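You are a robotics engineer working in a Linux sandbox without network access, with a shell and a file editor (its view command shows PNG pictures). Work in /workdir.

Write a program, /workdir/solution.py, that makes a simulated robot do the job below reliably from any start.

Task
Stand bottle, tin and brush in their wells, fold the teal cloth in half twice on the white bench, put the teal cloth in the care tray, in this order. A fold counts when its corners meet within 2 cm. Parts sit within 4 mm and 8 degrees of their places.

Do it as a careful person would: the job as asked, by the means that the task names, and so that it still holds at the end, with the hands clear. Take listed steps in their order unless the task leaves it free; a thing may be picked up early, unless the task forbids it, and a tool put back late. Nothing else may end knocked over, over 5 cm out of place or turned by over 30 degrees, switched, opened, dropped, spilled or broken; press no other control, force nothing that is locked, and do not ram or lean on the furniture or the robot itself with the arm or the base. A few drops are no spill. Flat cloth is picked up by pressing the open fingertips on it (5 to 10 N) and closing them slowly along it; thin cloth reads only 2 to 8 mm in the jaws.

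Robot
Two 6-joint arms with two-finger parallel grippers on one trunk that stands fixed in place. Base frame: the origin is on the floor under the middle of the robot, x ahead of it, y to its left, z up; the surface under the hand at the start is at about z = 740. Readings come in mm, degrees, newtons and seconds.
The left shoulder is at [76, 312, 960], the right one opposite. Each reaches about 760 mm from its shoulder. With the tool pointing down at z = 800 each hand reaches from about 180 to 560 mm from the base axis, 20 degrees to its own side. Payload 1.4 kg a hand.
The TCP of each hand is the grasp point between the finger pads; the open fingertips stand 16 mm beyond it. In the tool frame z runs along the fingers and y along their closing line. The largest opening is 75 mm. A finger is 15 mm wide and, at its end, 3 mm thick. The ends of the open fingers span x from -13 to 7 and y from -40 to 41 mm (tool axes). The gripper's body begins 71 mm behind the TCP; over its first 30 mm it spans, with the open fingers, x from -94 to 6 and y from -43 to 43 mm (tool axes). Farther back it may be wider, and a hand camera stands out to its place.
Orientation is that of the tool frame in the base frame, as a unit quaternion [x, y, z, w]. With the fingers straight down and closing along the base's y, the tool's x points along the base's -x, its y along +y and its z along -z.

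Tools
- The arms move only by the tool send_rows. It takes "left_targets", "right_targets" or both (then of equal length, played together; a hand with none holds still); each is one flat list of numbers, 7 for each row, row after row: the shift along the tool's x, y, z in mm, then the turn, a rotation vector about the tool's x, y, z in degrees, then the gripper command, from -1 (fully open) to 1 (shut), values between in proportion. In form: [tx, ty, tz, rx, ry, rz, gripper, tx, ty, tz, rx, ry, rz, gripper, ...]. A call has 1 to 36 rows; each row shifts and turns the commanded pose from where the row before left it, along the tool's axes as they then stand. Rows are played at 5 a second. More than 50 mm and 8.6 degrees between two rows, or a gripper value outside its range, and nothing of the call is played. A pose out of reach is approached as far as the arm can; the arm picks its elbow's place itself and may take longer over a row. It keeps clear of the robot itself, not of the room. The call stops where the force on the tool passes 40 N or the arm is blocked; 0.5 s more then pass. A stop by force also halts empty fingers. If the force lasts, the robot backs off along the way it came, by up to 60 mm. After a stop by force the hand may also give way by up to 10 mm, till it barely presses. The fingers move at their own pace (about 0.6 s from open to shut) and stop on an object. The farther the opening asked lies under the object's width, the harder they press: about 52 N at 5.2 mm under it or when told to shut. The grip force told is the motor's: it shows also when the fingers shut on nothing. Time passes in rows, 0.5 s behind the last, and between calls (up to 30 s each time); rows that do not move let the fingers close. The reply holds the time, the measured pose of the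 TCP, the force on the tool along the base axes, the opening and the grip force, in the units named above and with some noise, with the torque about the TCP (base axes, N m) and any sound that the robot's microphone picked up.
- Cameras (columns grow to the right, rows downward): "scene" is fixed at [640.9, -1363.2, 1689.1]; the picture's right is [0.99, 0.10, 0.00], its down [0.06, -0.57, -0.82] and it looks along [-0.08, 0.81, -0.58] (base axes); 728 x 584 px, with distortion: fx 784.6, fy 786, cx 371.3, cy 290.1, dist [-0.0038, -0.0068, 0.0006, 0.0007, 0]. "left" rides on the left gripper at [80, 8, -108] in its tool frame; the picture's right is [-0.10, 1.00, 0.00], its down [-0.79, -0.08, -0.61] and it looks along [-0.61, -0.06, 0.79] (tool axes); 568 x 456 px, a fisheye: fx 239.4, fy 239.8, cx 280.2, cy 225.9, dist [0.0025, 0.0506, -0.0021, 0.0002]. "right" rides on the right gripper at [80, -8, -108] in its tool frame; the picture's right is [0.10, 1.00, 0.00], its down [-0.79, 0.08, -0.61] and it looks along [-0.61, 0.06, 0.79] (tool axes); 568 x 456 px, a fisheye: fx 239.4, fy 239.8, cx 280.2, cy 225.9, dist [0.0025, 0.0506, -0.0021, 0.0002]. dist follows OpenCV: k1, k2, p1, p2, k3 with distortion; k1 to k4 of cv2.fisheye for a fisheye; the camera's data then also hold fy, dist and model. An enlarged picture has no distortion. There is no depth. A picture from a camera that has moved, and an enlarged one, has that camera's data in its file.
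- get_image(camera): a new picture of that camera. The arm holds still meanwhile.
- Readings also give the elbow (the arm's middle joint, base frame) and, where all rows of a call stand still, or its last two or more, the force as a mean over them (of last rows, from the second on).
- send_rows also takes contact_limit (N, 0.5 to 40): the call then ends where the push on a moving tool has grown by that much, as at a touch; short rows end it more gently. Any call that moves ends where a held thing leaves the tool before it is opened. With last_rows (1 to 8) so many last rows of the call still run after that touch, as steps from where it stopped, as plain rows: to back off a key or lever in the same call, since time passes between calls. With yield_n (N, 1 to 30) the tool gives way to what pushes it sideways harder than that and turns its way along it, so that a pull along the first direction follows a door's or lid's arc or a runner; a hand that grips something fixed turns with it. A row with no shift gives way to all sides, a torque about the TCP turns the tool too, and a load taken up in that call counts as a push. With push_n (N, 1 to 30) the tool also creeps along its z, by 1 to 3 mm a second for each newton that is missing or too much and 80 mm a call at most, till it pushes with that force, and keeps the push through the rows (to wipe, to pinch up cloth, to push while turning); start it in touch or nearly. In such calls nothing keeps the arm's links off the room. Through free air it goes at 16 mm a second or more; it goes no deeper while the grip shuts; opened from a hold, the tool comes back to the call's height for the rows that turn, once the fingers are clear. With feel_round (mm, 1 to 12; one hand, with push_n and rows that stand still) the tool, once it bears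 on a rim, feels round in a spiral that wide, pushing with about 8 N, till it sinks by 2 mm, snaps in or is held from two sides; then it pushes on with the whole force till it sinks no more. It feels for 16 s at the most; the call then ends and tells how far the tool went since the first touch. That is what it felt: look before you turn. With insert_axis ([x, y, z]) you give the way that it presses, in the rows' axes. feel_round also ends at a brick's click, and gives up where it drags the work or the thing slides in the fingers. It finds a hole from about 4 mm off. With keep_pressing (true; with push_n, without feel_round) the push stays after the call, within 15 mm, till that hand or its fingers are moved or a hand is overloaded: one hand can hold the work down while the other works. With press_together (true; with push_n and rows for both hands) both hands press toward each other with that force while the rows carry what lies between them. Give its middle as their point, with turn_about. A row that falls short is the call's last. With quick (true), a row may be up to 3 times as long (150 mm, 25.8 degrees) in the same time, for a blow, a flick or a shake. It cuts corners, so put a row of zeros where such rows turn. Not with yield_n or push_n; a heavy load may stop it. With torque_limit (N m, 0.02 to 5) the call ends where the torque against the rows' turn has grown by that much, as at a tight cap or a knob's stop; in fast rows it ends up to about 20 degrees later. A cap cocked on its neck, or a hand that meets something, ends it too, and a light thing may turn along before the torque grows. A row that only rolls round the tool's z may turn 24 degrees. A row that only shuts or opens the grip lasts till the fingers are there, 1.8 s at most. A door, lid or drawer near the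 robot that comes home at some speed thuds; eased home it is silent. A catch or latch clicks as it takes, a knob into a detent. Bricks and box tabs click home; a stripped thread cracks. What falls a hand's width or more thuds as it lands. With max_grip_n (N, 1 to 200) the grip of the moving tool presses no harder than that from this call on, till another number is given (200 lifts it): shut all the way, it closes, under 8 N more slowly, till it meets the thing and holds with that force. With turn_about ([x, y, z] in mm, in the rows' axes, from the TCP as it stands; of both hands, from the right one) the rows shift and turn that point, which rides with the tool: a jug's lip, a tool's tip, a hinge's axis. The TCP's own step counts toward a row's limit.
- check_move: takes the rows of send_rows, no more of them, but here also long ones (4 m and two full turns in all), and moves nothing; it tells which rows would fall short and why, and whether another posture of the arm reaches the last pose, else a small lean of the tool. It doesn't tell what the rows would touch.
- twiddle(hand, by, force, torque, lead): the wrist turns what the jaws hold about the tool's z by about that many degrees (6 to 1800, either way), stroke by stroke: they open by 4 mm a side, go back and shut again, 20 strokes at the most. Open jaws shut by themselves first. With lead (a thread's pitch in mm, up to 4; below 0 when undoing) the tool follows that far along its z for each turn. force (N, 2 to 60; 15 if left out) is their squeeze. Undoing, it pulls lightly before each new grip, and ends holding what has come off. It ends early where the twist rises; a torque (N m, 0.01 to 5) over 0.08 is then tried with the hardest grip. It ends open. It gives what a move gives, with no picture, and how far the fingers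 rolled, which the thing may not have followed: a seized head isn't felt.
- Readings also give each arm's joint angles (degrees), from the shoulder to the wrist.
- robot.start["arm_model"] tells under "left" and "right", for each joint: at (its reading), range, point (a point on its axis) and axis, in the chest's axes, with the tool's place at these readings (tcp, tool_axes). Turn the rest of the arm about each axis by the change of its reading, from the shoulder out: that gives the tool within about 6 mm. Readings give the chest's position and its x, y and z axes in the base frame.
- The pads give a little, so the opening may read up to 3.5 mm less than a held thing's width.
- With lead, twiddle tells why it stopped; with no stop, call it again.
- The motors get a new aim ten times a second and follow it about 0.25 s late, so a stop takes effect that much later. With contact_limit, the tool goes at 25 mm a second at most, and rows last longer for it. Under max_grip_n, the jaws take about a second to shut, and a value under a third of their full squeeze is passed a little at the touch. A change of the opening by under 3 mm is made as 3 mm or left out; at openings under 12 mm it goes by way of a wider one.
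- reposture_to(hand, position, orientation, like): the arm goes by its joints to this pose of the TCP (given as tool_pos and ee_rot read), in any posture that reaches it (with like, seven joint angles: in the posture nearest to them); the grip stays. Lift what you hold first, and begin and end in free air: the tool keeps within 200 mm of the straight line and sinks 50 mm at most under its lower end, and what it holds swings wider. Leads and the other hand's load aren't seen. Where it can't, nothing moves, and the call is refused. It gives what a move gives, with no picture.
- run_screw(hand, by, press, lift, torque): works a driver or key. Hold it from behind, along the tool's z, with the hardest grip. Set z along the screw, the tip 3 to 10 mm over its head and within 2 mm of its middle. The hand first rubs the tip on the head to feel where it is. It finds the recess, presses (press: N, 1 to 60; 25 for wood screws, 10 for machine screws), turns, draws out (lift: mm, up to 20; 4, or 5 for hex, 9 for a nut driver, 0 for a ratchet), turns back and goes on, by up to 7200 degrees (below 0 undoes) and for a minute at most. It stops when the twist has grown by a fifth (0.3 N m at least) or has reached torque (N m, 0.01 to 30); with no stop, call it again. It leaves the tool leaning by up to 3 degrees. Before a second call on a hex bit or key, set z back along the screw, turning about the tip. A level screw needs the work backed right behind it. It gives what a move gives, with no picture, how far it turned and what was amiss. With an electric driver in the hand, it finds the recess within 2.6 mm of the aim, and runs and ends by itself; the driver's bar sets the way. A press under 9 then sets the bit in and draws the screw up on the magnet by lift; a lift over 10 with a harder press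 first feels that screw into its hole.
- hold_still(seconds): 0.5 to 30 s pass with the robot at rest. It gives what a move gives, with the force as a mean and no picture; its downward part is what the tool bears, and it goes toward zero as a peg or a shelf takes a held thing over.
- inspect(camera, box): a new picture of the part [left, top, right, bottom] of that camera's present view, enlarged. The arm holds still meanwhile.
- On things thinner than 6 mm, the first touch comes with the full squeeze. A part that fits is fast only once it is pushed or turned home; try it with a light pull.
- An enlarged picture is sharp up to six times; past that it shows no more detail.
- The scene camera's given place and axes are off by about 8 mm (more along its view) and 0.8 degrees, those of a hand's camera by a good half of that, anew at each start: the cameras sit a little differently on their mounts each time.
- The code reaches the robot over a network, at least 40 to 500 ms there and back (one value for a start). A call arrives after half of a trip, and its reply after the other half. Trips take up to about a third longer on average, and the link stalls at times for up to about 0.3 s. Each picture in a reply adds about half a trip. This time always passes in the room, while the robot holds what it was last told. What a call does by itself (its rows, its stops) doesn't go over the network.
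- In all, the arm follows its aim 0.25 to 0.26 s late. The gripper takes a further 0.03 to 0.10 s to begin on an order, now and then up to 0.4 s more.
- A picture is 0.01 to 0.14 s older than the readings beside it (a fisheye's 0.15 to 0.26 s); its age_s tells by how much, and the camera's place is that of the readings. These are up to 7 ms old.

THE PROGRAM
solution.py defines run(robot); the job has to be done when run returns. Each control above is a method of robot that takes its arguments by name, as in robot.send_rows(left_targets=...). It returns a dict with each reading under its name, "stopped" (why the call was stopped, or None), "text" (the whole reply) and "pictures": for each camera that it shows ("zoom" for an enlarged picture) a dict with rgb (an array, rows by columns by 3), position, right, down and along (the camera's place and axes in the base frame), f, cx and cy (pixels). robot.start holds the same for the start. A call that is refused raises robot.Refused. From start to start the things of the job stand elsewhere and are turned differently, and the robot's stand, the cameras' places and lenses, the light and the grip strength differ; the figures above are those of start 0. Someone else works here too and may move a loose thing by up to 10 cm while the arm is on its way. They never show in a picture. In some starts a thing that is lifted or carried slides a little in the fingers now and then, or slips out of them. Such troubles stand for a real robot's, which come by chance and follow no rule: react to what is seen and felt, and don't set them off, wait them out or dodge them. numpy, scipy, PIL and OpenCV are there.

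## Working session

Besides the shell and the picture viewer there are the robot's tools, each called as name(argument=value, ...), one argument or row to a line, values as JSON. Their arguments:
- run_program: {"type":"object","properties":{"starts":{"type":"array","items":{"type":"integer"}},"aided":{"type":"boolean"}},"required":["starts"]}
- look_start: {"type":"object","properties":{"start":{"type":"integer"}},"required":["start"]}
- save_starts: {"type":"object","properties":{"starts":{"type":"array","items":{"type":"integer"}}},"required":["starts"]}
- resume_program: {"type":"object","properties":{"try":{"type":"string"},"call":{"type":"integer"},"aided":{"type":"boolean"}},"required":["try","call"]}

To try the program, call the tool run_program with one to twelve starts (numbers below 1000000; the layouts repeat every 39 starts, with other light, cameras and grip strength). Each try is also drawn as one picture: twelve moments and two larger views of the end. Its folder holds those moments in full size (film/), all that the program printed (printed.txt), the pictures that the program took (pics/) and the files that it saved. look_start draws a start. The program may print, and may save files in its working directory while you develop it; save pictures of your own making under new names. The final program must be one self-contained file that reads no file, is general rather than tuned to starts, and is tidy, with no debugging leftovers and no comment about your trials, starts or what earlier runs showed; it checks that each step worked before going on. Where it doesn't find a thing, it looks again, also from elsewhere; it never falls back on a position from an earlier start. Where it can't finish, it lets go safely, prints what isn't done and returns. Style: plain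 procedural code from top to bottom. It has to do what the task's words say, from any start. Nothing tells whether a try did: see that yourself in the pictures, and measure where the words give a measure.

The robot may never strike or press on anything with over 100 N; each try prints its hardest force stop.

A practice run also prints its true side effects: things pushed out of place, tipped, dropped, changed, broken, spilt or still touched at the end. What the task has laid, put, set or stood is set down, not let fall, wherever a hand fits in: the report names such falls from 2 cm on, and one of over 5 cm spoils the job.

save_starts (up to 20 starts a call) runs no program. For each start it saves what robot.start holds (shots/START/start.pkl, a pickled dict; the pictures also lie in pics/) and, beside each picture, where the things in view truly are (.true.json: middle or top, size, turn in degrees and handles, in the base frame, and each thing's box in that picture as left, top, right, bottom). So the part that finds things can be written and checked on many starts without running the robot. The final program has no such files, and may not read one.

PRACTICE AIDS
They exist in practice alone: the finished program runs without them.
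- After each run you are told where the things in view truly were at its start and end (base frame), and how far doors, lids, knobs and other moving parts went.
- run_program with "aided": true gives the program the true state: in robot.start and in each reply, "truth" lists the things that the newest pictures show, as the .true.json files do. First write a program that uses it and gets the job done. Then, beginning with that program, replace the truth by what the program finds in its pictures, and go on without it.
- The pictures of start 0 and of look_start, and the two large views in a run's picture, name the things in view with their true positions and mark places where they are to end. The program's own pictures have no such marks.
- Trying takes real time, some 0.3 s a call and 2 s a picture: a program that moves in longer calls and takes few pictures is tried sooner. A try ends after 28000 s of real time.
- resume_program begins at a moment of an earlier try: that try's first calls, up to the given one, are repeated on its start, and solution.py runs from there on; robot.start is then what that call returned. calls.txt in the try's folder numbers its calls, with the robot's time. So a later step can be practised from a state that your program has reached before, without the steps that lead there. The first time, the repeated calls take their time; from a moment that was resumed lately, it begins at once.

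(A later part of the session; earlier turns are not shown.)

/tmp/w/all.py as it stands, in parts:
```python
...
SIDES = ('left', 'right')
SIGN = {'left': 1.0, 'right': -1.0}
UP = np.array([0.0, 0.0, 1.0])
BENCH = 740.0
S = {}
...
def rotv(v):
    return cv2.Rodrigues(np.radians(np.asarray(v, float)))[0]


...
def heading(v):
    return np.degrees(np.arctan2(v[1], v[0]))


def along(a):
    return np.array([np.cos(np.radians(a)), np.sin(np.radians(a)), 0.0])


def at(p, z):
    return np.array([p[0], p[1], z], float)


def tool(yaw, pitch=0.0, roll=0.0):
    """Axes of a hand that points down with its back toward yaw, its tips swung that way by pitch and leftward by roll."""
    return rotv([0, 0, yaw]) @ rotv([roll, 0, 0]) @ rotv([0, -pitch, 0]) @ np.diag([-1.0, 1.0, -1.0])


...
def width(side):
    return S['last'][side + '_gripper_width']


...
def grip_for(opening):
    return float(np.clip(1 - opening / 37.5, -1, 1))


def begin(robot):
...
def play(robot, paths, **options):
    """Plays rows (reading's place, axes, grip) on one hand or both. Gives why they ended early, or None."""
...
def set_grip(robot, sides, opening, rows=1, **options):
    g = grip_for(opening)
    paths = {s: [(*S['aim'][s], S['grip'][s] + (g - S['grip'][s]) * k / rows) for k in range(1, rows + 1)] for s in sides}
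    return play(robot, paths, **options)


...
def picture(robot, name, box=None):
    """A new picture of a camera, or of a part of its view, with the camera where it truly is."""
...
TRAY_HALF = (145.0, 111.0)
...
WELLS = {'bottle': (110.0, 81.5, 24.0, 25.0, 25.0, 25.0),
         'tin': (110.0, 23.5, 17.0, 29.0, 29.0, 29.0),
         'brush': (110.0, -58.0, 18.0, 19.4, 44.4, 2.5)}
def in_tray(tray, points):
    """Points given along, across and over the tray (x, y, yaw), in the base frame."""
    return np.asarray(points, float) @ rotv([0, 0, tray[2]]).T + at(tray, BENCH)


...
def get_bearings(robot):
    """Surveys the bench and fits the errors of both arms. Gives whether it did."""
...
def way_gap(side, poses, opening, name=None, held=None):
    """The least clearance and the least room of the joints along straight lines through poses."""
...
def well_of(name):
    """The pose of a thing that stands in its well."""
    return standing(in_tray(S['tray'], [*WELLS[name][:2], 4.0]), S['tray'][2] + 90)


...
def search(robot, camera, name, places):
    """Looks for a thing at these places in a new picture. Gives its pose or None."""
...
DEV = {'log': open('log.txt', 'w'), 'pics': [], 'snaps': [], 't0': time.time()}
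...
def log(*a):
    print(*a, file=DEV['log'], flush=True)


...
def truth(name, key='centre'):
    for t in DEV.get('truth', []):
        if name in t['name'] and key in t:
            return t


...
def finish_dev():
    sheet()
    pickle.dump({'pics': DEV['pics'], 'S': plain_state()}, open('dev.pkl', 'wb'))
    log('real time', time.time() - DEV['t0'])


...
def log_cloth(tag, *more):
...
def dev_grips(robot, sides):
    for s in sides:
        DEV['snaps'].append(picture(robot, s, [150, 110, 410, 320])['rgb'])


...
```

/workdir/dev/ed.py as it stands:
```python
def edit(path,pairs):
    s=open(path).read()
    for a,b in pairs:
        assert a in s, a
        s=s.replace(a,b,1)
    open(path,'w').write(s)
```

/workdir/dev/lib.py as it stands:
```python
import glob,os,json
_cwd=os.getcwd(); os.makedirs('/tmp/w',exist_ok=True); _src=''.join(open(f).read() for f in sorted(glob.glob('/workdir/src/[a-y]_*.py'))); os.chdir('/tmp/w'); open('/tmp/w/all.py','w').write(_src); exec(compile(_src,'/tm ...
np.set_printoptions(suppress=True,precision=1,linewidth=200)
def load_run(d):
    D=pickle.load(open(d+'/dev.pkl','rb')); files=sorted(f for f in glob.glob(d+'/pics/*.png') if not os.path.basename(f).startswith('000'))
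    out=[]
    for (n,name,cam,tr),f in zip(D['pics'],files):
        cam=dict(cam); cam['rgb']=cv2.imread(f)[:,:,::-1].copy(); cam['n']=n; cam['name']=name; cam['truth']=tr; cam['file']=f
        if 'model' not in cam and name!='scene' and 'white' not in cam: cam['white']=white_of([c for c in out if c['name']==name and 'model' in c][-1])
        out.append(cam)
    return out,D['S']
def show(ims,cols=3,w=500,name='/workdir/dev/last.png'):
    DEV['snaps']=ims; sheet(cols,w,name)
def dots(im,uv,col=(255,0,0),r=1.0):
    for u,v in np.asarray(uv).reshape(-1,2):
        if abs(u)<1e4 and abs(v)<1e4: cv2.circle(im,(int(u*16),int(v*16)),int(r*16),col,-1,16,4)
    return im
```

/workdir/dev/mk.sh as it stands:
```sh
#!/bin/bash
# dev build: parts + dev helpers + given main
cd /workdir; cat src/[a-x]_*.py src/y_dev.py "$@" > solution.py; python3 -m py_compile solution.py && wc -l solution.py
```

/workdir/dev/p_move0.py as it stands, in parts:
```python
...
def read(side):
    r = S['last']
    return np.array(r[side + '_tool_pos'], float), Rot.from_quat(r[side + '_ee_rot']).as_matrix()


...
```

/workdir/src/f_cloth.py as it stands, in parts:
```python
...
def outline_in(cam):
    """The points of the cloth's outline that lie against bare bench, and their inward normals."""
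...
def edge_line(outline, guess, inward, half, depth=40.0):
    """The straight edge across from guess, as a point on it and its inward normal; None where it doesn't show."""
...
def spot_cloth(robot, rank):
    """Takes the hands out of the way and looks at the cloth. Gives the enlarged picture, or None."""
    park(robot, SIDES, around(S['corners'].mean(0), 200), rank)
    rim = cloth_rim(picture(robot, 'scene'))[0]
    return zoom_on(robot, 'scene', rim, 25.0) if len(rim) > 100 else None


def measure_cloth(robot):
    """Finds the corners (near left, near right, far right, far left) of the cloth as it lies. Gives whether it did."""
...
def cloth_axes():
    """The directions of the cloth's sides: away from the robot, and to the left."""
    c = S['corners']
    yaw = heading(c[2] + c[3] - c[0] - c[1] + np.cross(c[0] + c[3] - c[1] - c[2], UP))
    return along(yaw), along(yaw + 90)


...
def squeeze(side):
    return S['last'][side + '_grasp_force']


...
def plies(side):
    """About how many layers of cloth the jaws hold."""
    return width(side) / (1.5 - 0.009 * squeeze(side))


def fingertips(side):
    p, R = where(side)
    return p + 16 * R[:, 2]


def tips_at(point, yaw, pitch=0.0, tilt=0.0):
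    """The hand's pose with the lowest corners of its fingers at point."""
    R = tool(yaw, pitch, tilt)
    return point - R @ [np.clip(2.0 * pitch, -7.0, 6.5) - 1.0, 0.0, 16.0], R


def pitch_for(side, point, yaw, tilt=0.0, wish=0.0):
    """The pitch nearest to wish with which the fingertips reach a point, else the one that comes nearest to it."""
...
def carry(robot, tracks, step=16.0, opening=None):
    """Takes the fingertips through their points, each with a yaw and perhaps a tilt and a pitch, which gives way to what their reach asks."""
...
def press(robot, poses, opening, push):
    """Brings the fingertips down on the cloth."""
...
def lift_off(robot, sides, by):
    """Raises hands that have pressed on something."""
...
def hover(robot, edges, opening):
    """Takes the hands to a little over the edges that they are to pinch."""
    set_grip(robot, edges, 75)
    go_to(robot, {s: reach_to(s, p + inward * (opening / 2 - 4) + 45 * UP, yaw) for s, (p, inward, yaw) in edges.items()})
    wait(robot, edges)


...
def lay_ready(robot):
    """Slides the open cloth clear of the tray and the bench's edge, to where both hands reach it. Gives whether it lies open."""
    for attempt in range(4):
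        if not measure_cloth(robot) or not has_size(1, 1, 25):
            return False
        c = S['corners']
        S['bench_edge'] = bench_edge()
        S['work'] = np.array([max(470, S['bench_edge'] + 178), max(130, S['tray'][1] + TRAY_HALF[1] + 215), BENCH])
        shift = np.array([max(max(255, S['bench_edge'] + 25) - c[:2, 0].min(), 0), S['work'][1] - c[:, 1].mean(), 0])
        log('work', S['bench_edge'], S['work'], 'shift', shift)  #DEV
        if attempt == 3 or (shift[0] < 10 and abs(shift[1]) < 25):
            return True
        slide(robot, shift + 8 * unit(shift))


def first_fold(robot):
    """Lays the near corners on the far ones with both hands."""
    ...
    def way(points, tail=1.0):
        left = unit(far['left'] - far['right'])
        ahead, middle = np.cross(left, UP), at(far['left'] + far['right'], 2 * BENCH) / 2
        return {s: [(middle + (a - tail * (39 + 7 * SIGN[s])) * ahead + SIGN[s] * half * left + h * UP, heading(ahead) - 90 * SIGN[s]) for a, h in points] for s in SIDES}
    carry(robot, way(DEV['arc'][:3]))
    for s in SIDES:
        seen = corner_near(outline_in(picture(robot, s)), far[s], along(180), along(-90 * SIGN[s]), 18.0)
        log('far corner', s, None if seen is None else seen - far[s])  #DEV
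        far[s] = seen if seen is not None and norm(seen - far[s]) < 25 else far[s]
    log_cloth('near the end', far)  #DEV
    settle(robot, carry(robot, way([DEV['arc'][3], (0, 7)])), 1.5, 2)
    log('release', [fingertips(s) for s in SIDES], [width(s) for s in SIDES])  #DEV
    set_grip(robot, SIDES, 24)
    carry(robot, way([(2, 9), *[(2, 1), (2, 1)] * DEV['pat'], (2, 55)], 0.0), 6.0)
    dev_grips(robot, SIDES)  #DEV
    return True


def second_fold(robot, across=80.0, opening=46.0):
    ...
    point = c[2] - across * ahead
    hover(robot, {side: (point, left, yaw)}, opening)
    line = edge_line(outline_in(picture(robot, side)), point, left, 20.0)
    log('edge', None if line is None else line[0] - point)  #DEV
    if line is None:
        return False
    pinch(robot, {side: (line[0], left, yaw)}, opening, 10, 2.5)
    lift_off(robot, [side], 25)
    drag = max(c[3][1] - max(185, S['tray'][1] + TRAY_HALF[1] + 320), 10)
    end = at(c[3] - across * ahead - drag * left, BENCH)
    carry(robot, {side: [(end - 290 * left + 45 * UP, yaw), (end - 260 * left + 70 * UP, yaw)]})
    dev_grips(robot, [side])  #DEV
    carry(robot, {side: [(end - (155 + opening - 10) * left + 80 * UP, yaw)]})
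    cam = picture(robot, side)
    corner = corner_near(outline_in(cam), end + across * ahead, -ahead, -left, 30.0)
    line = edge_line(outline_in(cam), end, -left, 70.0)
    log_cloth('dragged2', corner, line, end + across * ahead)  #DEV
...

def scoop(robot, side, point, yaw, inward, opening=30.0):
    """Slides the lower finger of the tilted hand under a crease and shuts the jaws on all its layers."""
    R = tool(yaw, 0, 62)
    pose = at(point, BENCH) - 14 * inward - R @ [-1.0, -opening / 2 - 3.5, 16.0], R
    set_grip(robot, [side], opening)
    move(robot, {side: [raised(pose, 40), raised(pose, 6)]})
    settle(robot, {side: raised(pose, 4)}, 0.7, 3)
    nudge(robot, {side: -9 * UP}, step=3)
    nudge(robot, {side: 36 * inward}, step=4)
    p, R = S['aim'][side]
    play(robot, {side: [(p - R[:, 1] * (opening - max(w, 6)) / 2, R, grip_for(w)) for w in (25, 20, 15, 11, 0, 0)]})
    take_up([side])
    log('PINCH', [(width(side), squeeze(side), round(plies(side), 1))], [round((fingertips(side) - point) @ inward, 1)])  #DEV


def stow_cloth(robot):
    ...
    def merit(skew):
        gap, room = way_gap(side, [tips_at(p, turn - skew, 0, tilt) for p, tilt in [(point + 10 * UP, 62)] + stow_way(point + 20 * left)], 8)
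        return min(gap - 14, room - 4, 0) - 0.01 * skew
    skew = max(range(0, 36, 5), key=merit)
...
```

View /workdir/dev/last.png

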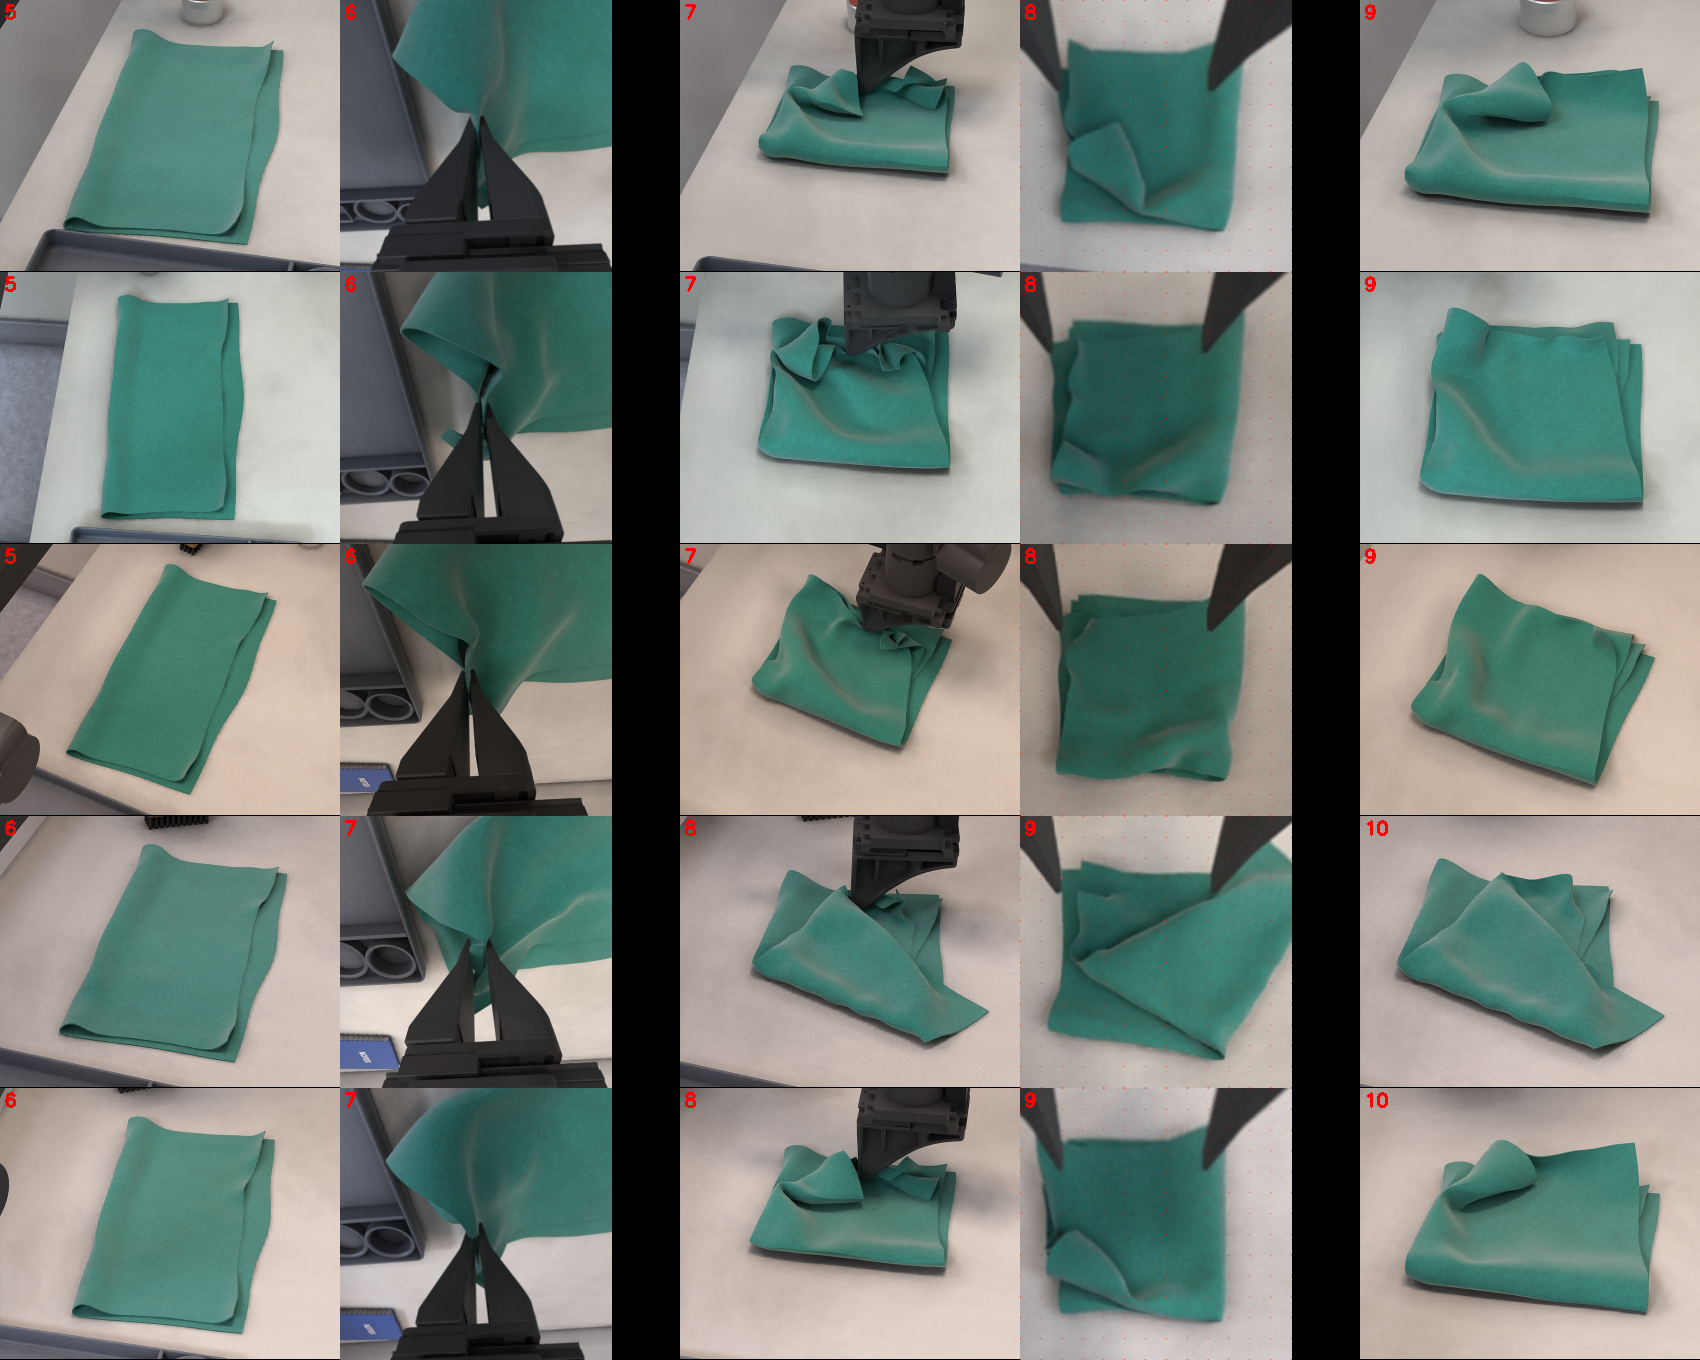

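```bash
cd /workdir; sed -n '/^STOW/,$p' runs/033_start35/log.txt | grep -E "STOW|n[0-9][0-9] " | cut -c1-200 | head -5;  sed -n '/^STOW/,$p' runs/033_start74/log.txt | grep -E "STOW|^  #[0-9]+ t|PINCH" | cut -c1-150 | sed -n '5,12p'
cat > /tmp/t1.py <<'EOF'
exec(open('/workdir/dev/lib.py').read())
L=pickle.load(open('/workdir/dev/layouts.pkl','rb'))
import collections
combos=collections.defaultdict(list)
for n,l in (L.items() if isinstance(L,dict) else enumerate(L)):
    t=[v for k,v in l.items() if 'tray' in k and 'centre' in v][0]['centre']; combos[(int(t[0]-195),int(t[1]+310))].append(n)
S['errors']={s:np.zeros(16) for s in SIDES}
def stow_way(start):
    aside, run = (start - in_tray(S['tray'], [-34, TRAY_HALF[1], 0])) @ rotv([0, 0, S['tray'][2]])[:, :2]
    wall = TRAY_HALF[1]
    way = [(0.9, wall + run - 15, 20, 55), (0.4, wall + run - 65, 40, 45), (0, wall + 0.3 * run, 50, 45), (0, wall + 10, 59, 45), (0, 40, 59, 45),
           (0, -20, 54, 45), (0, -66, 44, 45), (0, -66, 17, 45)]
    return [(in_tray(S['tray'], [-34 + share * aside, across, height]), tilt) for share, across, height, tilt in way]
for (e,yb),ns in sorted(combos.items()):
    S['tray']=np.array([e+195,yb-310,0.]); S['things']={n:well_of(n) for n in WELLS}
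    wx=max(470,e+178); 
    left=max(185,S['tray'][1]+111+390)
    start=np.array([wx-80,left-175,BENCH])
    out=[]
    for skew in (0,5,10,15,20,30):
        poses=[tips_at(p,-skew,0,t) for p,t in [(start+14*UP-[0,14,0],62)]+stow_way(start+[0,20,0])]
        g,r=way_gap('right',poses,8)
        out.append(f'{skew}: {g:3.0f} {r:3.0f}')
    print(e,yb,' | '.join(out),ns)
EOF
python3 /tmp/t1.py
```

```text
STOW pitch 15 -4.037127844793661 [392.7  70.6 741.5]
  #122 t151.7 r n24 p[389.8  81.6 807.6] d[-2.5 -0.1  4.2] dR[0.3 0.6 0.1] F[-5.  -5.3 -0.1] w74.7 g0.0  
  #126 t156.7 r n12 p[391.6  50.2 770.6] d[-1.   0.1  0.8] dR[-0.2  0.4 -0.1] F[-1.5  0.6  1.8] w29.7 g0.1  
  #133 t169.2 r n37 p[ 269.8 -104.   800.6] d[-22.7 194.3  21.8] dR[11.9 -2.4  1.5] F[ 0.5  2.4 -2.3] w3.3 g52.8  
  #136 t173.2 r n12 p[ 268.6 -130.   842.9] d[-2.2 -1.8 -2.1] dR[ 0.6  0.4 -0.4] F[-5.5 -2.2 -0.9] w24.3 g0.0  
  #124 t152.9 r n1 p[392.2  92.1 804.4] d[-1.2 -1.5 -0.8] dR[0.  0.5 0.2] F[-5.2 -5.5  0.5] w29.6 g0.0  
  #125 t155.7 r n11 p[394.9  62.2 770.5] d[-0.4 -1.   0.7] dR[-0.4  0.3  0.2] F[-5.6 -2.5  2.7] w29.6 g0.0  
  #126 t156.7 r n1 p[396.6  63.2 769.5] d[ 0.8 -0.9  1.9] dR[-0.1  0.1 -0.1] F[-6.3 -2.4  3.7] w29.6 g0.0  
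  #127 t157.4 r n1 p[395.4  64.2 768.3] d[0.6 0.  2. ] dR[ 0.   0.2 -0.3] F[ 1.3 -0.1 -0.5] w29.6 g0.0  
  #128 t158.2 r n1 p[394.8  63.2 766.8] d[ 0.1 -0.2  1. ] dR[-0.   0.4 -0.2] F[-1.2  0.   1.8] w29.6 g0.1  
  #129 t159.3 r n3 p[395.   62.4 761.6] d[ 0.3 -1.   4.8] dR[0.2 0.6 0.1] F[-3.2 -0.8  2.7] w29.6 g0.0  
  #130 t161.7 r n9 p[390.8  95.3 762.1] d[ 2.  -3.8  5. ] dR[0.4 0.5 0. ] F[-0.8 -1.2  1.8] w29.6 g0.1  
  #131 t163.4 r n6 p[392.7  93.6 753.8] d[4.2 0.  7.4] dR[ 0.6 -0.1 -0.1] F[-3.8 -2.3  0.9] w11.3 g52.3  
150 -15 0:  20  21 | 5:  20  25 | 10:  20  28 | 15:  20  25 | 20:  20  17 | 30:  20   6 [1]
150 85 0:  20  40 | 5:  20  39 | 10:  20  33 | 15:  20  25 | 20:  20  18 | 30:  20   6 [35]
200 -65 0:  20   6 | 5:  20  11 | 10:  20  15 | 15:  20  20 | 20:  20  25 | 30:  20  32 [12, 14]
200 -15 0:  20  17 | 5:  20  21 | 10:  20  26 | 15:  20  31 | 20:  20  36 | 30:  20  31 [13, 15, 16, 23, 25, 27]
200 35 0:  20  26 | 5:  20  31 | 10:  20  36 | 15:  20  41 | 20:  20  39 | 30:  20  31 [8]
200 85 0:  20  36 | 5:  20  41 | 10:  20  43 | 15:  20  43 | 20:  20  39 | 30:  20  32 [4, 17, 19, 22, 34]
200 135 0:  20  43 | 5:  20  43 | 10:  20  43 | 15:  20  43 | 20:  20  39 | 30:  20  32 [31]
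250 -65 0:  20  -3 | 5:  20   3 | 10:  20   9 | 15:  20  15 | 20:  20  22 | 30:  20  33 [28]
250 -15 0:  20  10 | 5:  20  15 | 10:  20  21 | 15:  20  27 | 20:  20  33 | 30:  20  33 [6, 37, 38]
250 35 0:  20  20 | 5:  20  26 | 10:  20  32 | 15:  20  38 | 20:  20  43 | 30:  20  34 [2, 10, 29, 30]
250 85 0:  20  30 | 5:  20  36 | 10:  20  42 | 15:  20  43 | 20:  20  43 | 30:  20  38 [3]
250 135 0:  20  39 | 5:  20  43 | 10:  20  43 | 15:  20  43 | 20:  20  43 | 30:  20  36 [9]
300 -65 0:  20 -26 | 5:  20 -17 | 10:  20  -4 | 15:  20   7 | 20:  20  15 | 30:  20  32 [5, 36]
300 -15 0:  20  -3 | 5:  20   6 | 10:  20  14 | 15:  20  21 | 20:  20  29 | 30:  20  35 [0, 11, 18, 21, 33]
300 35 0:  20  11 | 5:  20  18 | 10:  20  26 | 15:  20  33 | 20:  20  40 | 30:  20  36 [7, 20]
300 135 0:  20  31 | 5:  20  39 | 10:  20  43 | 15:  20  43 | 20:  20  44 | 30:  20  37 [24, 32]
350 35 0:  20 -20 | 5:  20   2 | 10:  20  15 | 15:  20  24 | 20:  20  34 | 30:  20  44 [26]
```

```bash
cd /workdir; cat > /tmp/e4.py <<'EOF'
import sys; sys.path.insert(0,'/workdir/dev')
from ed import edit
P='/workdir/src/f_cloth.py'
s=open(P).read()
a=s.index('def stow_way'); b=s.index('def scoop')
s=s[:a]+'''def stow_way(start):
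    """The fingertips' points and tilts from start over the tray's wall and along the middle of the cloth's place."""
    wall = TRAY_HALF[1]
    aside, run = (start - in_tray(S['tray'], [-34, wall, 0])) @ rotv([0, 0, S['tray'][2]])[:, :2]
    way = [(0.9, wall + run - 15, 20, 55), (0.4, wall + run - 65, 40, 45), (0, wall + 0.3 * run, 50, 45), (0, wall + 10, 59, 45),
           (0, 40, 59, 45), (0, -20, 54, 45), (0, -64, 44, 45), (0, -64, 17, 45)]
    return [(in_tray(S['tray'], [-34 + share * aside, across, height]), tilt) for share, across, height, tilt in way]


'''+s[b:]
open(P,'w').write(s)
edit(P,[("tail * (39 + 7 * SIGN[s])","tail * DEV['tail']"),("*[(2, 1), (2, 1)] * DEV['pat'], ",""),
("[(point + 10 * UP, 62)]","[(point + 14 * UP, 62)]"),("min(gap - 14, room - 4, 0)","min(gap - 14, room - 12, 0)"),
("TRAY_HALF[1] + 320","TRAY_HALF[1] + 390"),("TRAY_HALF[1] + 215","TRAY_HALF[1] + 232")])
EOF
python3 /tmp/e4.py; cat > dev/m17.py <<'EOF'


def pinch2(robot, side, p, inward, yaw, opening, gap, tilts, push, lead):
    R = tool(yaw, 0, tilts[0])
    pitch = pitch_for(side, p + inward * (opening / 2 - gap), yaw, tilts[0])
    first = tips_at(p + inward * (opening / 2 - gap), yaw, pitch, tilts[0])
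    press(robot, {side: first}, opening, push)
    steps = [*np.linspace(opening, 12, int((opening - 12) / 3.3) + 1)[1:], 0.0]
    p0, R0 = S['aim'][side]
    tip = p0 + 16 * R0[:, 2]
    rows = []
    for k, w in enumerate(steps, 1):
        R = rotv(along(yaw) * (tilts[1] - tilts[0]) * k / len(steps)) @ R0
        rows.append((tip - 16 * R[:, 2] + inward * ((opening - max(w, 3)) / 2 + lead * min(k / 4, 1)), R, grip_for(w)))
    play(robot, {side: rows}, push_n=push)
    for _ in range(2):
        if width(side) > 10.5:
            set_grip(robot, [side], 0, 1, push_n=push)
    return round((fingertips(side) - p) @ inward)


VARIANTS = [(46, 4, (2.5, 2.5), 10, 1.5), (46, 4, (7, 7), 10, 1.5), (46, 4, (5, 14), 10, 1.5), (46, 6, (11, 14), 6, 1.5), (38, 5, (7, 12), 6, 6)]


def run(robot):
    import os, re
    n = int(re.search(r'start(\d+)', os.getcwd()).group(1)); k = n // 39; j = [9, 22, 31, 35].index(n % 39)
    DEV['arc'] = [[(-155, 130), (-92, 94), (-38, 46), (-8, 15)], [(-155, 120), (-95, 82), (-45, 40), (-12, 14)]][k % 3 // 2]
    DEV['tail'] = (35, 31, 31)[k % 3]
    log('PAR', k % 3, DEV['tail'])
    try:
        begin(robot)
        assert get_bearings(robot)
        log_cloth('surveyed')
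        assert lay_ready(robot) and first_fold(robot) and measure_cloth(robot)
        DEV['snaps'] = DEV['snaps'][-1:]
        side = 'left'
        ahead, left = cloth_axes()
        yaw, c = heading(ahead), S['corners']
        point = c[2] - 84 * ahead
        for trial in range(5):
            v = (trial + 3 * j + k) % 5
            hover(robot, {side: (point, left, yaw)}, 46)
            line = edge_line(outline_in(picture(robot, side)), point, left, 20.0)
            if line is None:
                break
            point = line[0]
            c0 = np.array(truth('cloth')['own_corners'], float)
            dep = pinch2(robot, side, point, left, yaw, *VARIANTS[v])
            got = (width(side), squeeze(side), round(plies(side), 1))
            lift_off(robot, [side], 25)
            base = at(point, BENCH)
            carry(robot, {side: [(base + 45 * left + 45 * UP, yaw), (base + 75 * left + 70 * UP, yaw)]})
            dev_grips(robot, [side])
            c1 = np.array(truth('cloth')['own_corners'], float)
            log('TRIAL', trial, 'v', v, 'before', (c0[1] - c0[2]).astype(int).tolist(), got, 'dep', dep, 'z', (c1[1:3, 2] - 740).astype(int).tolist())
            carry(robot, {side: [(base + 45 * left + 40 * UP, yaw), (base + 24 * left + 9 * UP, yaw)]})
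            set_grip(robot, [side], 24)
            carry(robot, {side: [(base - 18 * left + 9 * UP, yaw), (base - 18 * left + 50 * UP, yaw)]}, 6.0)
            point = point - 6 * left
        cam = spot_cloth(robot, 0); log_cloth('last', cam)
    finally:
        finish_dev()
EOF
dev/mk.sh dev/m17.py
```

```text
2222 solution.py
```

run_program(
  starts=[9,48,87,22,61,100,31,70,109,35,74,113],
  aided=true,
)

```text
start 9: the program ran to its end; ended at 244 s after 153 calls; force stops 0; side effects: none; picture: runs/034_start9/film.png
truly, at the start (base frame, mm): polish bottle middle [583.0, 402.0, 797.0], turned 16.0 degrees; wax tin middle [348.0, 379.0, 756.0], turned -12.0 degrees; upholstery brush middle [430.0, 552.0, 758.0], turned 23.0 degrees; teal cloth middle [472.0, 139.0, 741.0], its own corners [[297.0, 318.0, 741.0], [297.0, -25.0, 741.0], [638.0, -33.0, 741.0], [639.0, 311.0, 741.0]], 100% lying open; white bench top [595.0, 135.0, 740.0], turned -90.0 degrees; care tray top [411.0, -175.0, 744.0], turned -90.0 degrees; care tray middle [445.0, -175.0, 752.0], turned -90.0 degrees
truly, at the end (base frame, mm): polish bottle middle [583.0, 402.0, 797.0], turned 16.0 degrees; wax tin middle [348.0, 379.0, 756.0], turned -12.0 degrees; upholstery brush middle [430.0, 552.0, 758.0], turned 23.0 degrees; teal cloth middle [390.0, 113.0, 744.0], its own corners [[462.0, 282.0, 752.0], [455.0, -56.0, 742.0], [468.0, -49.0, 741.0], [455.0, 293.0, 741.0]], 50% lying open; white bench top [595.0, 135.0, 740.0], turned -90.0 degrees; care tray top [411.0, -177.0, 744.0], turned -90.0 degrees; care tray middle [445.0, -177.0, 752.0], turned -90.0 degrees

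start 48: the program ran to its end; ended at 244 s after 186 calls; force stops 0; side effects: none; picture: runs/034_start48/film.png
truly, at the start (base frame, mm): polish bottle middle [583.0, 402.0, 797.0], turned 16.0 degrees; wax tin middle [348.0, 379.0, 756.0], turned -12.0 degrees; upholstery brush middle [430.0, 552.0, 758.0], turned 23.0 degrees; teal cloth middle [472.0, 139.0, 741.0], its own corners [[297.0, 318.0, 741.0], [297.0, -25.0, 741.0], [638.0, -33.0, 741.0], [639.0, 311.0, 741.0]], 100% lying open; white bench top [595.0, 135.0, 740.0], turned -90.0 degrees; care tray top [411.0, -175.0, 744.0], turned -90.0 degrees; care tray middle [445.0, -175.0, 752.0], turned -90.0 degrees
truly, at the end (base frame, mm): polish bottle middle [583.0, 402.0, 797.0], turned 16.0 degrees; wax tin middle [348.0, 379.0, 756.0], turned -12.0 degrees; upholstery brush middle [430.0, 552.0, 758.0], turned 23.0 degrees; teal cloth middle [402.0, 146.0, 744.0], its own corners [[493.0, 310.0, 754.0], [461.0, -12.0, 763.0], [456.0, -25.0, 741.0], [491.0, 314.0, 741.0]], 50% lying open; white bench top [595.0, 135.0, 740.0], turned -90.0 degrees; care tray top [411.0, -175.0, 744.0], turned -90.0 degrees; care tray middle [445.0, -175.0, 752.0], turned -90.0 degrees

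start 87: the program ran to its end; ended at 218 s after 132 calls; force stops 0; side effects: none; picture: runs/034_start87/film.png
truly, at the start (base frame, mm): polish bottle middle [583.0, 402.0, 797.0], turned 16.0 degrees; wax tin middle [348.0, 379.0, 756.0], turned -12.0 degrees; upholstery brush middle [430.0, 552.0, 758.0], turned 23.0 degrees; teal cloth middle [472.0, 139.0, 741.0], its own corners [[297.0, 318.0, 741.0], [297.0, -25.0, 741.0], [638.0, -33.0, 741.0], [639.0, 311.0, 741.0]], 100% lying open; white bench top [595.0, 135.0, 740.0], turned -90.0 degrees; care tray top [411.0, -175.0, 744.0], turned -90.0 degrees; care tray middle [445.0, -175.0, 752.0], turned -90.0 degrees
truly, at the end (base frame, mm): polish bottle middle [583.0, 402.0, 797.0], turned 16.0 degrees; wax tin middle [348.0, 379.0, 756.0], turned -12.0 degrees; upholstery brush middle [430.0, 552.0, 758.0], turned 23.0 degrees; teal cloth middle [393.0, 122.0, 743.0], its own corners [[469.0, 295.0, 753.0], [480.0, -38.0, 754.0], [471.0, -44.0, 741.0], [465.0, 299.0, 741.0]], 52% lying open; white bench top [595.0, 135.0, 740.0], turned -90.0 degrees; care tray top [411.0, -175.0, 744.0], turned -90.0 degrees; care tray middle [445.0, -175.0, 752.0], turned -90.0 degrees

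start 22: the program ran to its end; ended at 316 s after 185 calls; force stops 0; side effects: none; picture: runs/034_start22/film.png
truly, at the start (base frame, mm): polish bottle middle [565.0, 404.0, 797.0], turned 11.0 degrees; wax tin middle [473.0, 426.0, 756.0], turned -64.0 degrees; upholstery brush middle [325.0, 354.0, 758.0], turned -99.0 degrees; teal cloth middle [490.0, 110.0, 741.0], its own corners [[335.0, 307.0, 741.0], [298.0, -35.0, 741.0], [636.0, -79.0, 741.0], [674.0, 262.0, 741.0]], 100% lying open; white bench top [545.0, 85.0, 740.0], turned -90.0 degrees; care tray top [361.0, -225.0, 744.0], turned -90.0 degrees; care tray middle [395.0, -225.0, 752.0], turned -90.0 degrees
truly, at the end (base frame, mm): polish bottle middle [565.0, 404.0, 797.0], turned 11.0 degrees; wax tin middle [473.0, 426.0, 756.0], turned -64.0 degrees; upholstery brush middle [311.0, 363.0, 755.0], turned -119.0 degrees; teal cloth middle [394.0, 49.0, 745.0], its own corners [[471.0, 217.0, 752.0], [460.0, -105.0, 749.0], [459.0, -113.0, 741.0], [468.0, 222.0, 741.0]], 49% lying open; white bench top [545.0, 85.0, 740.0], turned -90.0 degrees; care tray top [361.0, -225.0, 744.0], turned -90.0 degrees

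start 61: the program ran to its end; ended at 204 s after 119 calls; force stops 0; side effects: none; picture: runs/034_start61/film.png
truly, at the start (base frame, mm): polish bottle middle [565.0, 404.0, 797.0], turned 11.0 degrees; wax tin middle [473.0, 426.0, 756.0], turned -64.0 degrees; upholstery brush middle [325.0, 354.0, 758.0], turned -99.0 degrees; teal cloth middle [490.0, 110.0, 741.0], its own corners [[335.0, 307.0, 741.0], [298.0, -35.0, 741.0], [636.0, -79.0, 741.0], [674.0, 262.0, 741.0]], 100% lying open; white bench top [545.0, 85.0, 740.0], turned -90.0 degrees; care tray top [361.0, -225.0, 744.0], turned -90.0 degrees; care tray middle [395.0, -225.0, 752.0], turned -90.0 degrees
truly, at the end (base frame, mm): polish bottle middle [565.0, 404.0, 797.0], turned 11.0 degrees; wax tin middle [473.0, 426.0, 756.0], turned -64.0 degrees; upholstery brush middle [325.0, 354.0, 758.0], turned -99.0 degrees; teal cloth middle [408.0, 68.0, 743.0], its own corners [[486.0, 240.0, 750.0], [483.0, -98.0, 754.0], [492.0, -94.0, 741.0], [474.0, 248.0, 741.0]], 52% lying open; white bench top [545.0, 85.0, 740.0], turned -90.0 degrees; care tray top [361.0, -225.0, 744.0], turned -90.0 degrees; care tray middle [395.0, -225.0, 752.0], turned -90.0 degrees

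start 100: the program ran to its end; ended at 175 s after 119 calls; force stops 0; side effects: none; picture: runs/034_start100/film.png
truly, at the start (base frame, mm): polish bottle middle [565.0, 404.0, 797.0], turned 11.0 degrees; wax tin middle [473.0, 426.0, 756.0], turned -64.0 degrees; upholstery brush middle [325.0, 354.0, 758.0], turned -99.0 degrees; teal cloth middle [490.0, 110.0, 741.0], its own corners [[335.0, 307.0, 741.0], [298.0, -35.0, 741.0], [636.0, -79.0, 741.0], [674.0, 262.0, 741.0]], 100% lying open; white bench top [545.0, 85.0, 740.0], turned -90.0 degrees; care tray top [361.0, -225.0, 744.0], turned -90.0 degrees; care tray middle [395.0, -225.0, 752.0], turned -90.0 degrees
truly, at the end (base frame, mm): polish bottle middle [565.0, 404.0, 797.0], turned 11.0 degrees; wax tin middle [473.0, 426.0, 756.0], turned -64.0 degrees; upholstery brush middle [325.0, 354.0, 758.0], turned -99.0 degrees; teal cloth middle [389.0, 57.0, 743.0], its own corners [[457.0, 234.0, 751.0], [473.0, -104.0, 750.0], [477.0, -106.0, 741.0], [453.0, 237.0, 741.0]], 51% lying open; white bench top [545.0, 85.0, 740.0], turned -90.0 degrees; care tray top [361.0, -225.0, 744.0], turned -90.0 degrees; care tray middle [395.0, -225.0, 752.0], turned -90.0 degrees

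start 31: the program ran to its end; ended at 222 s after 138 calls; force stops 0; side effects: none; picture: runs/034_start31/film.png
truly, at the start (base frame, mm): polish bottle middle [504.0, 446.0, 797.0], turned -155.0 degrees; wax tin middle [378.0, 519.0, 756.0], turned 102.0 degrees; upholstery brush middle [320.0, 422.0, 758.0], turned -87.0 degrees; teal cloth middle [465.0, 178.0, 741.0], its own corners [[260.0, 322.0, 741.0], [323.0, -16.0, 741.0], [660.0, 40.0, 741.0], [597.0, 378.0, 741.0]], 100% lying open; white bench top [545.0, 135.0, 740.0], turned -90.0 degrees; care tray top [361.0, -175.0, 744.0], turned -90.0 degrees; care tray middle [395.0, -175.0, 752.0], turned -90.0 degrees
truly, at the end (base frame, mm): polish bottle middle [504.0, 446.0, 797.0], turned -155.0 degrees; wax tin middle [378.0, 519.0, 756.0], turned 102.0 degrees; upholstery brush middle [320.0, 422.0, 758.0], turned -87.0 degrees; teal cloth middle [379.0, 121.0, 743.0], its own corners [[466.0, 285.0, 754.0], [439.0, -34.0, 743.0], [441.0, -51.0, 741.0], [466.0, 290.0, 741.0]], 51% lying open; white bench top [545.0, 135.0, 740.0], turned -90.0 degrees; care tray top [361.0, -175.0, 744.0], turned -90.0 degrees; care tray middle [395.0, -175.0, 752.0], turned -90.0 degrees

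start 70: the program ran to its end; ended at 135 s after 97 calls; force stops 0; side effects: none; picture: runs/034_start70/film.png
truly, at the start (base frame, mm): polish bottle middle [504.0, 446.0, 797.0], turned -155.0 degrees; wax tin middle [379.0, 519.0, 756.0], turned 102.0 degrees; upholstery brush middle [320.0, 422.0, 758.0], turned -87.0 degrees; teal cloth middle [465.0, 178.0, 741.0], its own corners [[260.0, 321.0, 741.0], [323.0, -16.0, 741.0], [660.0, 40.0, 741.0], [597.0, 377.0, 741.0]], 100% lying open; white bench top [545.0, 135.0, 740.0], turned -90.0 degrees; care tray top [361.0, -175.0, 744.0], turned -90.0 degrees; care tray middle [395.0, -175.0, 752.0], turned -90.0 degrees
truly, at the end (base frame, mm): polish bottle middle [504.0, 446.0, 797.0], turned -155.0 degrees; wax tin middle [379.0, 519.0, 756.0], turned 102.0 degrees; upholstery brush middle [320.0, 422.0, 758.0], turned -87.0 degrees; teal cloth middle [390.0, 99.0, 743.0], its own corners [[441.0, 280.0, 754.0], [445.0, -51.0, 746.0], [497.0, -54.0, 741.0], [439.0, 283.0, 741.0]], 51% lying open; white bench top [545.0, 135.0, 740.0], turned -90.0 degrees; care tray top [361.0, -175.0, 744.0], turned -90.0 degrees; care tray middle [395.0, -175.0, 752.0], turned -90.0 degrees

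start 109: the program ran to its end; ended at 241 s after 158 calls; force stops 0; side effects: none; picture: runs/034_start109/film.png
truly, at the start (base frame, mm): polish bottle middle [504.0, 446.0, 797.0], turned -155.0 degrees; wax tin middle [379.0, 519.0, 756.0], turned 102.0 degrees; upholstery brush middle [320.0, 422.0, 758.0], turned -87.0 degrees; teal cloth middle [465.0, 178.0, 741.0], its own corners [[260.0, 321.0, 741.0], [323.0, -16.0, 741.0], [660.0, 40.0, 741.0], [597.0, 377.0, 741.0]], 100% lying open; white bench top [545.0, 135.0, 740.0], turned -90.0 degrees; care tray top [361.0, -175.0, 744.0], turned -90.0 degrees; care tray middle [395.0, -175.0, 752.0], turned -90.0 degrees
truly, at the end (base frame, mm): polish bottle middle [504.0, 446.0, 797.0], turned -155.0 degrees; wax tin middle [379.0, 519.0, 756.0], turned 102.0 degrees; upholstery brush middle [320.0, 422.0, 758.0], turned -87.0 degrees; teal cloth middle [408.0, 118.0, 743.0], its own corners [[490.0, 282.0, 753.0], [466.0, -55.0, 747.0], [501.0, -39.0, 741.0], [472.0, 300.0, 741.0]], 52% lying open; white bench top [545.0, 135.0, 740.0], turned -90.0 degrees; care tray top [361.0, -176.0, 744.0], turned -90.0 degrees; care tray middle [395.0, -176.0, 752.0], turned -90.0 degrees

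start 35: the program ran to its end; ended at 183 s after 151 calls; force stops 0; side effects: none; picture: runs/034_start35/film.png
truly, at the start (base frame, mm): polish bottle middle [411.0, 470.0, 797.0], turned -111.0 degrees; wax tin middle [302.0, 489.0, 756.0], turned 40.0 degrees; upholstery brush middle [300.0, 381.0, 758.0], turned 31.0 degrees; teal cloth middle [395.0, 98.0, 741.0], its own corners [[220.0, 277.0, 741.0], [220.0, -66.0, 741.0], [561.0, -74.0, 741.0], [562.0, 270.0, 741.0]], 100% lying open; white bench top [495.0, 85.0, 740.0], turned -90.0 degrees; care tray top [311.0, -225.0, 744.0], turned -90.0 degrees; care tray middle [345.0, -225.0, 752.0], turned -90.0 degrees
truly, at the end (base frame, mm): polish bottle middle [411.0, 470.0, 797.0], turned -111.0 degrees; wax tin middle [302.0, 489.0, 756.0], turned 40.0 degrees; upholstery brush middle [300.0, 381.0, 758.0], turned 31.0 degrees; teal cloth middle [410.0, 70.0, 743.0], its own corners [[482.0, 243.0, 755.0], [485.0, -97.0, 748.0], [495.0, -95.0, 741.0], [485.0, 248.0, 741.0]], 53% lying open; white bench top [495.0, 85.0, 740.0], turned -90.0 degrees; care tray top [311.0, -225.0, 744.0], turned -90.0 degrees; care tray middle [345.0, -225.0, 752.0], turned -90.0 degrees

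start 74: the program ran to its end; ended at 160 s after 134 calls; force stops 0; side effects: none; picture: runs/034_start74/film.png
truly, at the start (base frame, mm): polish bottle middle [411.0, 470.0, 797.0], turned -111.0 degrees; wax tin middle [302.0, 489.0, 756.0], turned 40.0 degrees; upholstery brush middle [300.0, 381.0, 758.0], turned 31.0 degrees; teal cloth middle [395.0, 98.0, 741.0], its own corners [[220.0, 277.0, 741.0], [220.0, -66.0, 741.0], [561.0, -74.0, 741.0], [562.0, 270.0, 741.0]], 100% lying open; white bench top [495.0, 85.0, 740.0], turned -90.0 degrees; care tray top [311.0, -225.0, 744.0], turned -90.0 degrees; care tray middle [345.0, -225.0, 752.0], turned -90.0 degrees
truly, at the end (base frame, mm): polish bottle middle [411.0, 470.0, 797.0], turned -111.0 degrees; wax tin middle [302.0, 489.0, 756.0], turned 40.0 degrees; upholstery brush middle [300.0, 381.0, 758.0], turned 31.0 degrees; teal cloth middle [395.0, 65.0, 743.0], its own corners [[472.0, 237.0, 753.0], [470.0, -101.0, 755.0], [470.0, -102.0, 741.0], [468.0, 241.0, 741.0]], 51% lying open; white bench top [495.0, 85.0, 740.0], turned -90.0 degrees; care tray top [311.0, -225.0, 744.0], turned -90.0 degrees; care tray middle [345.0, -225.0, 752.0], turned -90.0 degrees

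start 113: the program ran to its end; ended at 256 s after 187 calls; force stops 0; side effects: none; picture: runs/034_start113/film.png
truly, at the start (base frame, mm): polish bottle middle [411.0, 470.0, 797.0], turned -111.0 degrees; wax tin middle [302.0, 489.0, 756.0], turned 40.0 degrees; upholstery brush middle [300.0, 381.0, 758.0], turned 31.0 degrees; teal cloth middle [395.0, 98.0, 741.0], its own corners [[220.0, 277.0, 741.0], [220.0, -66.0, 741.0], [561.0, -74.0, 741.0], [562.0, 270.0, 741.0]], 100% lying open; white bench top [495.0, 85.0, 740.0], turned -90.0 degrees; care tray top [311.0, -225.0, 744.0], turned -90.0 degrees; care tray middle [345.0, -225.0, 752.0], turned -90.0 degrees
truly, at the end (base frame, mm): polish bottle middle [411.0, 470.0, 797.0], turned -111.0 degrees; wax tin middle [302.0, 489.0, 756.0], turned 40.0 degrees; upholstery brush middle [300.0, 381.0, 758.0], turned 31.0 degrees; teal cloth middle [382.0, 78.0, 744.0], its own corners [[464.0, 243.0, 753.0], [425.0, -73.0, 746.0], [449.0, -85.0, 741.0], [456.0, 255.0, 741.0]], 50% lying open; white bench top [495.0, 85.0, 740.0], turned -90.0 degrees; care tray top [311.0, -225.0, 744.0], turned -90.0 degrees; care tray middle [345.0, -225.0, 752.0], turned -90.0 degrees
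```

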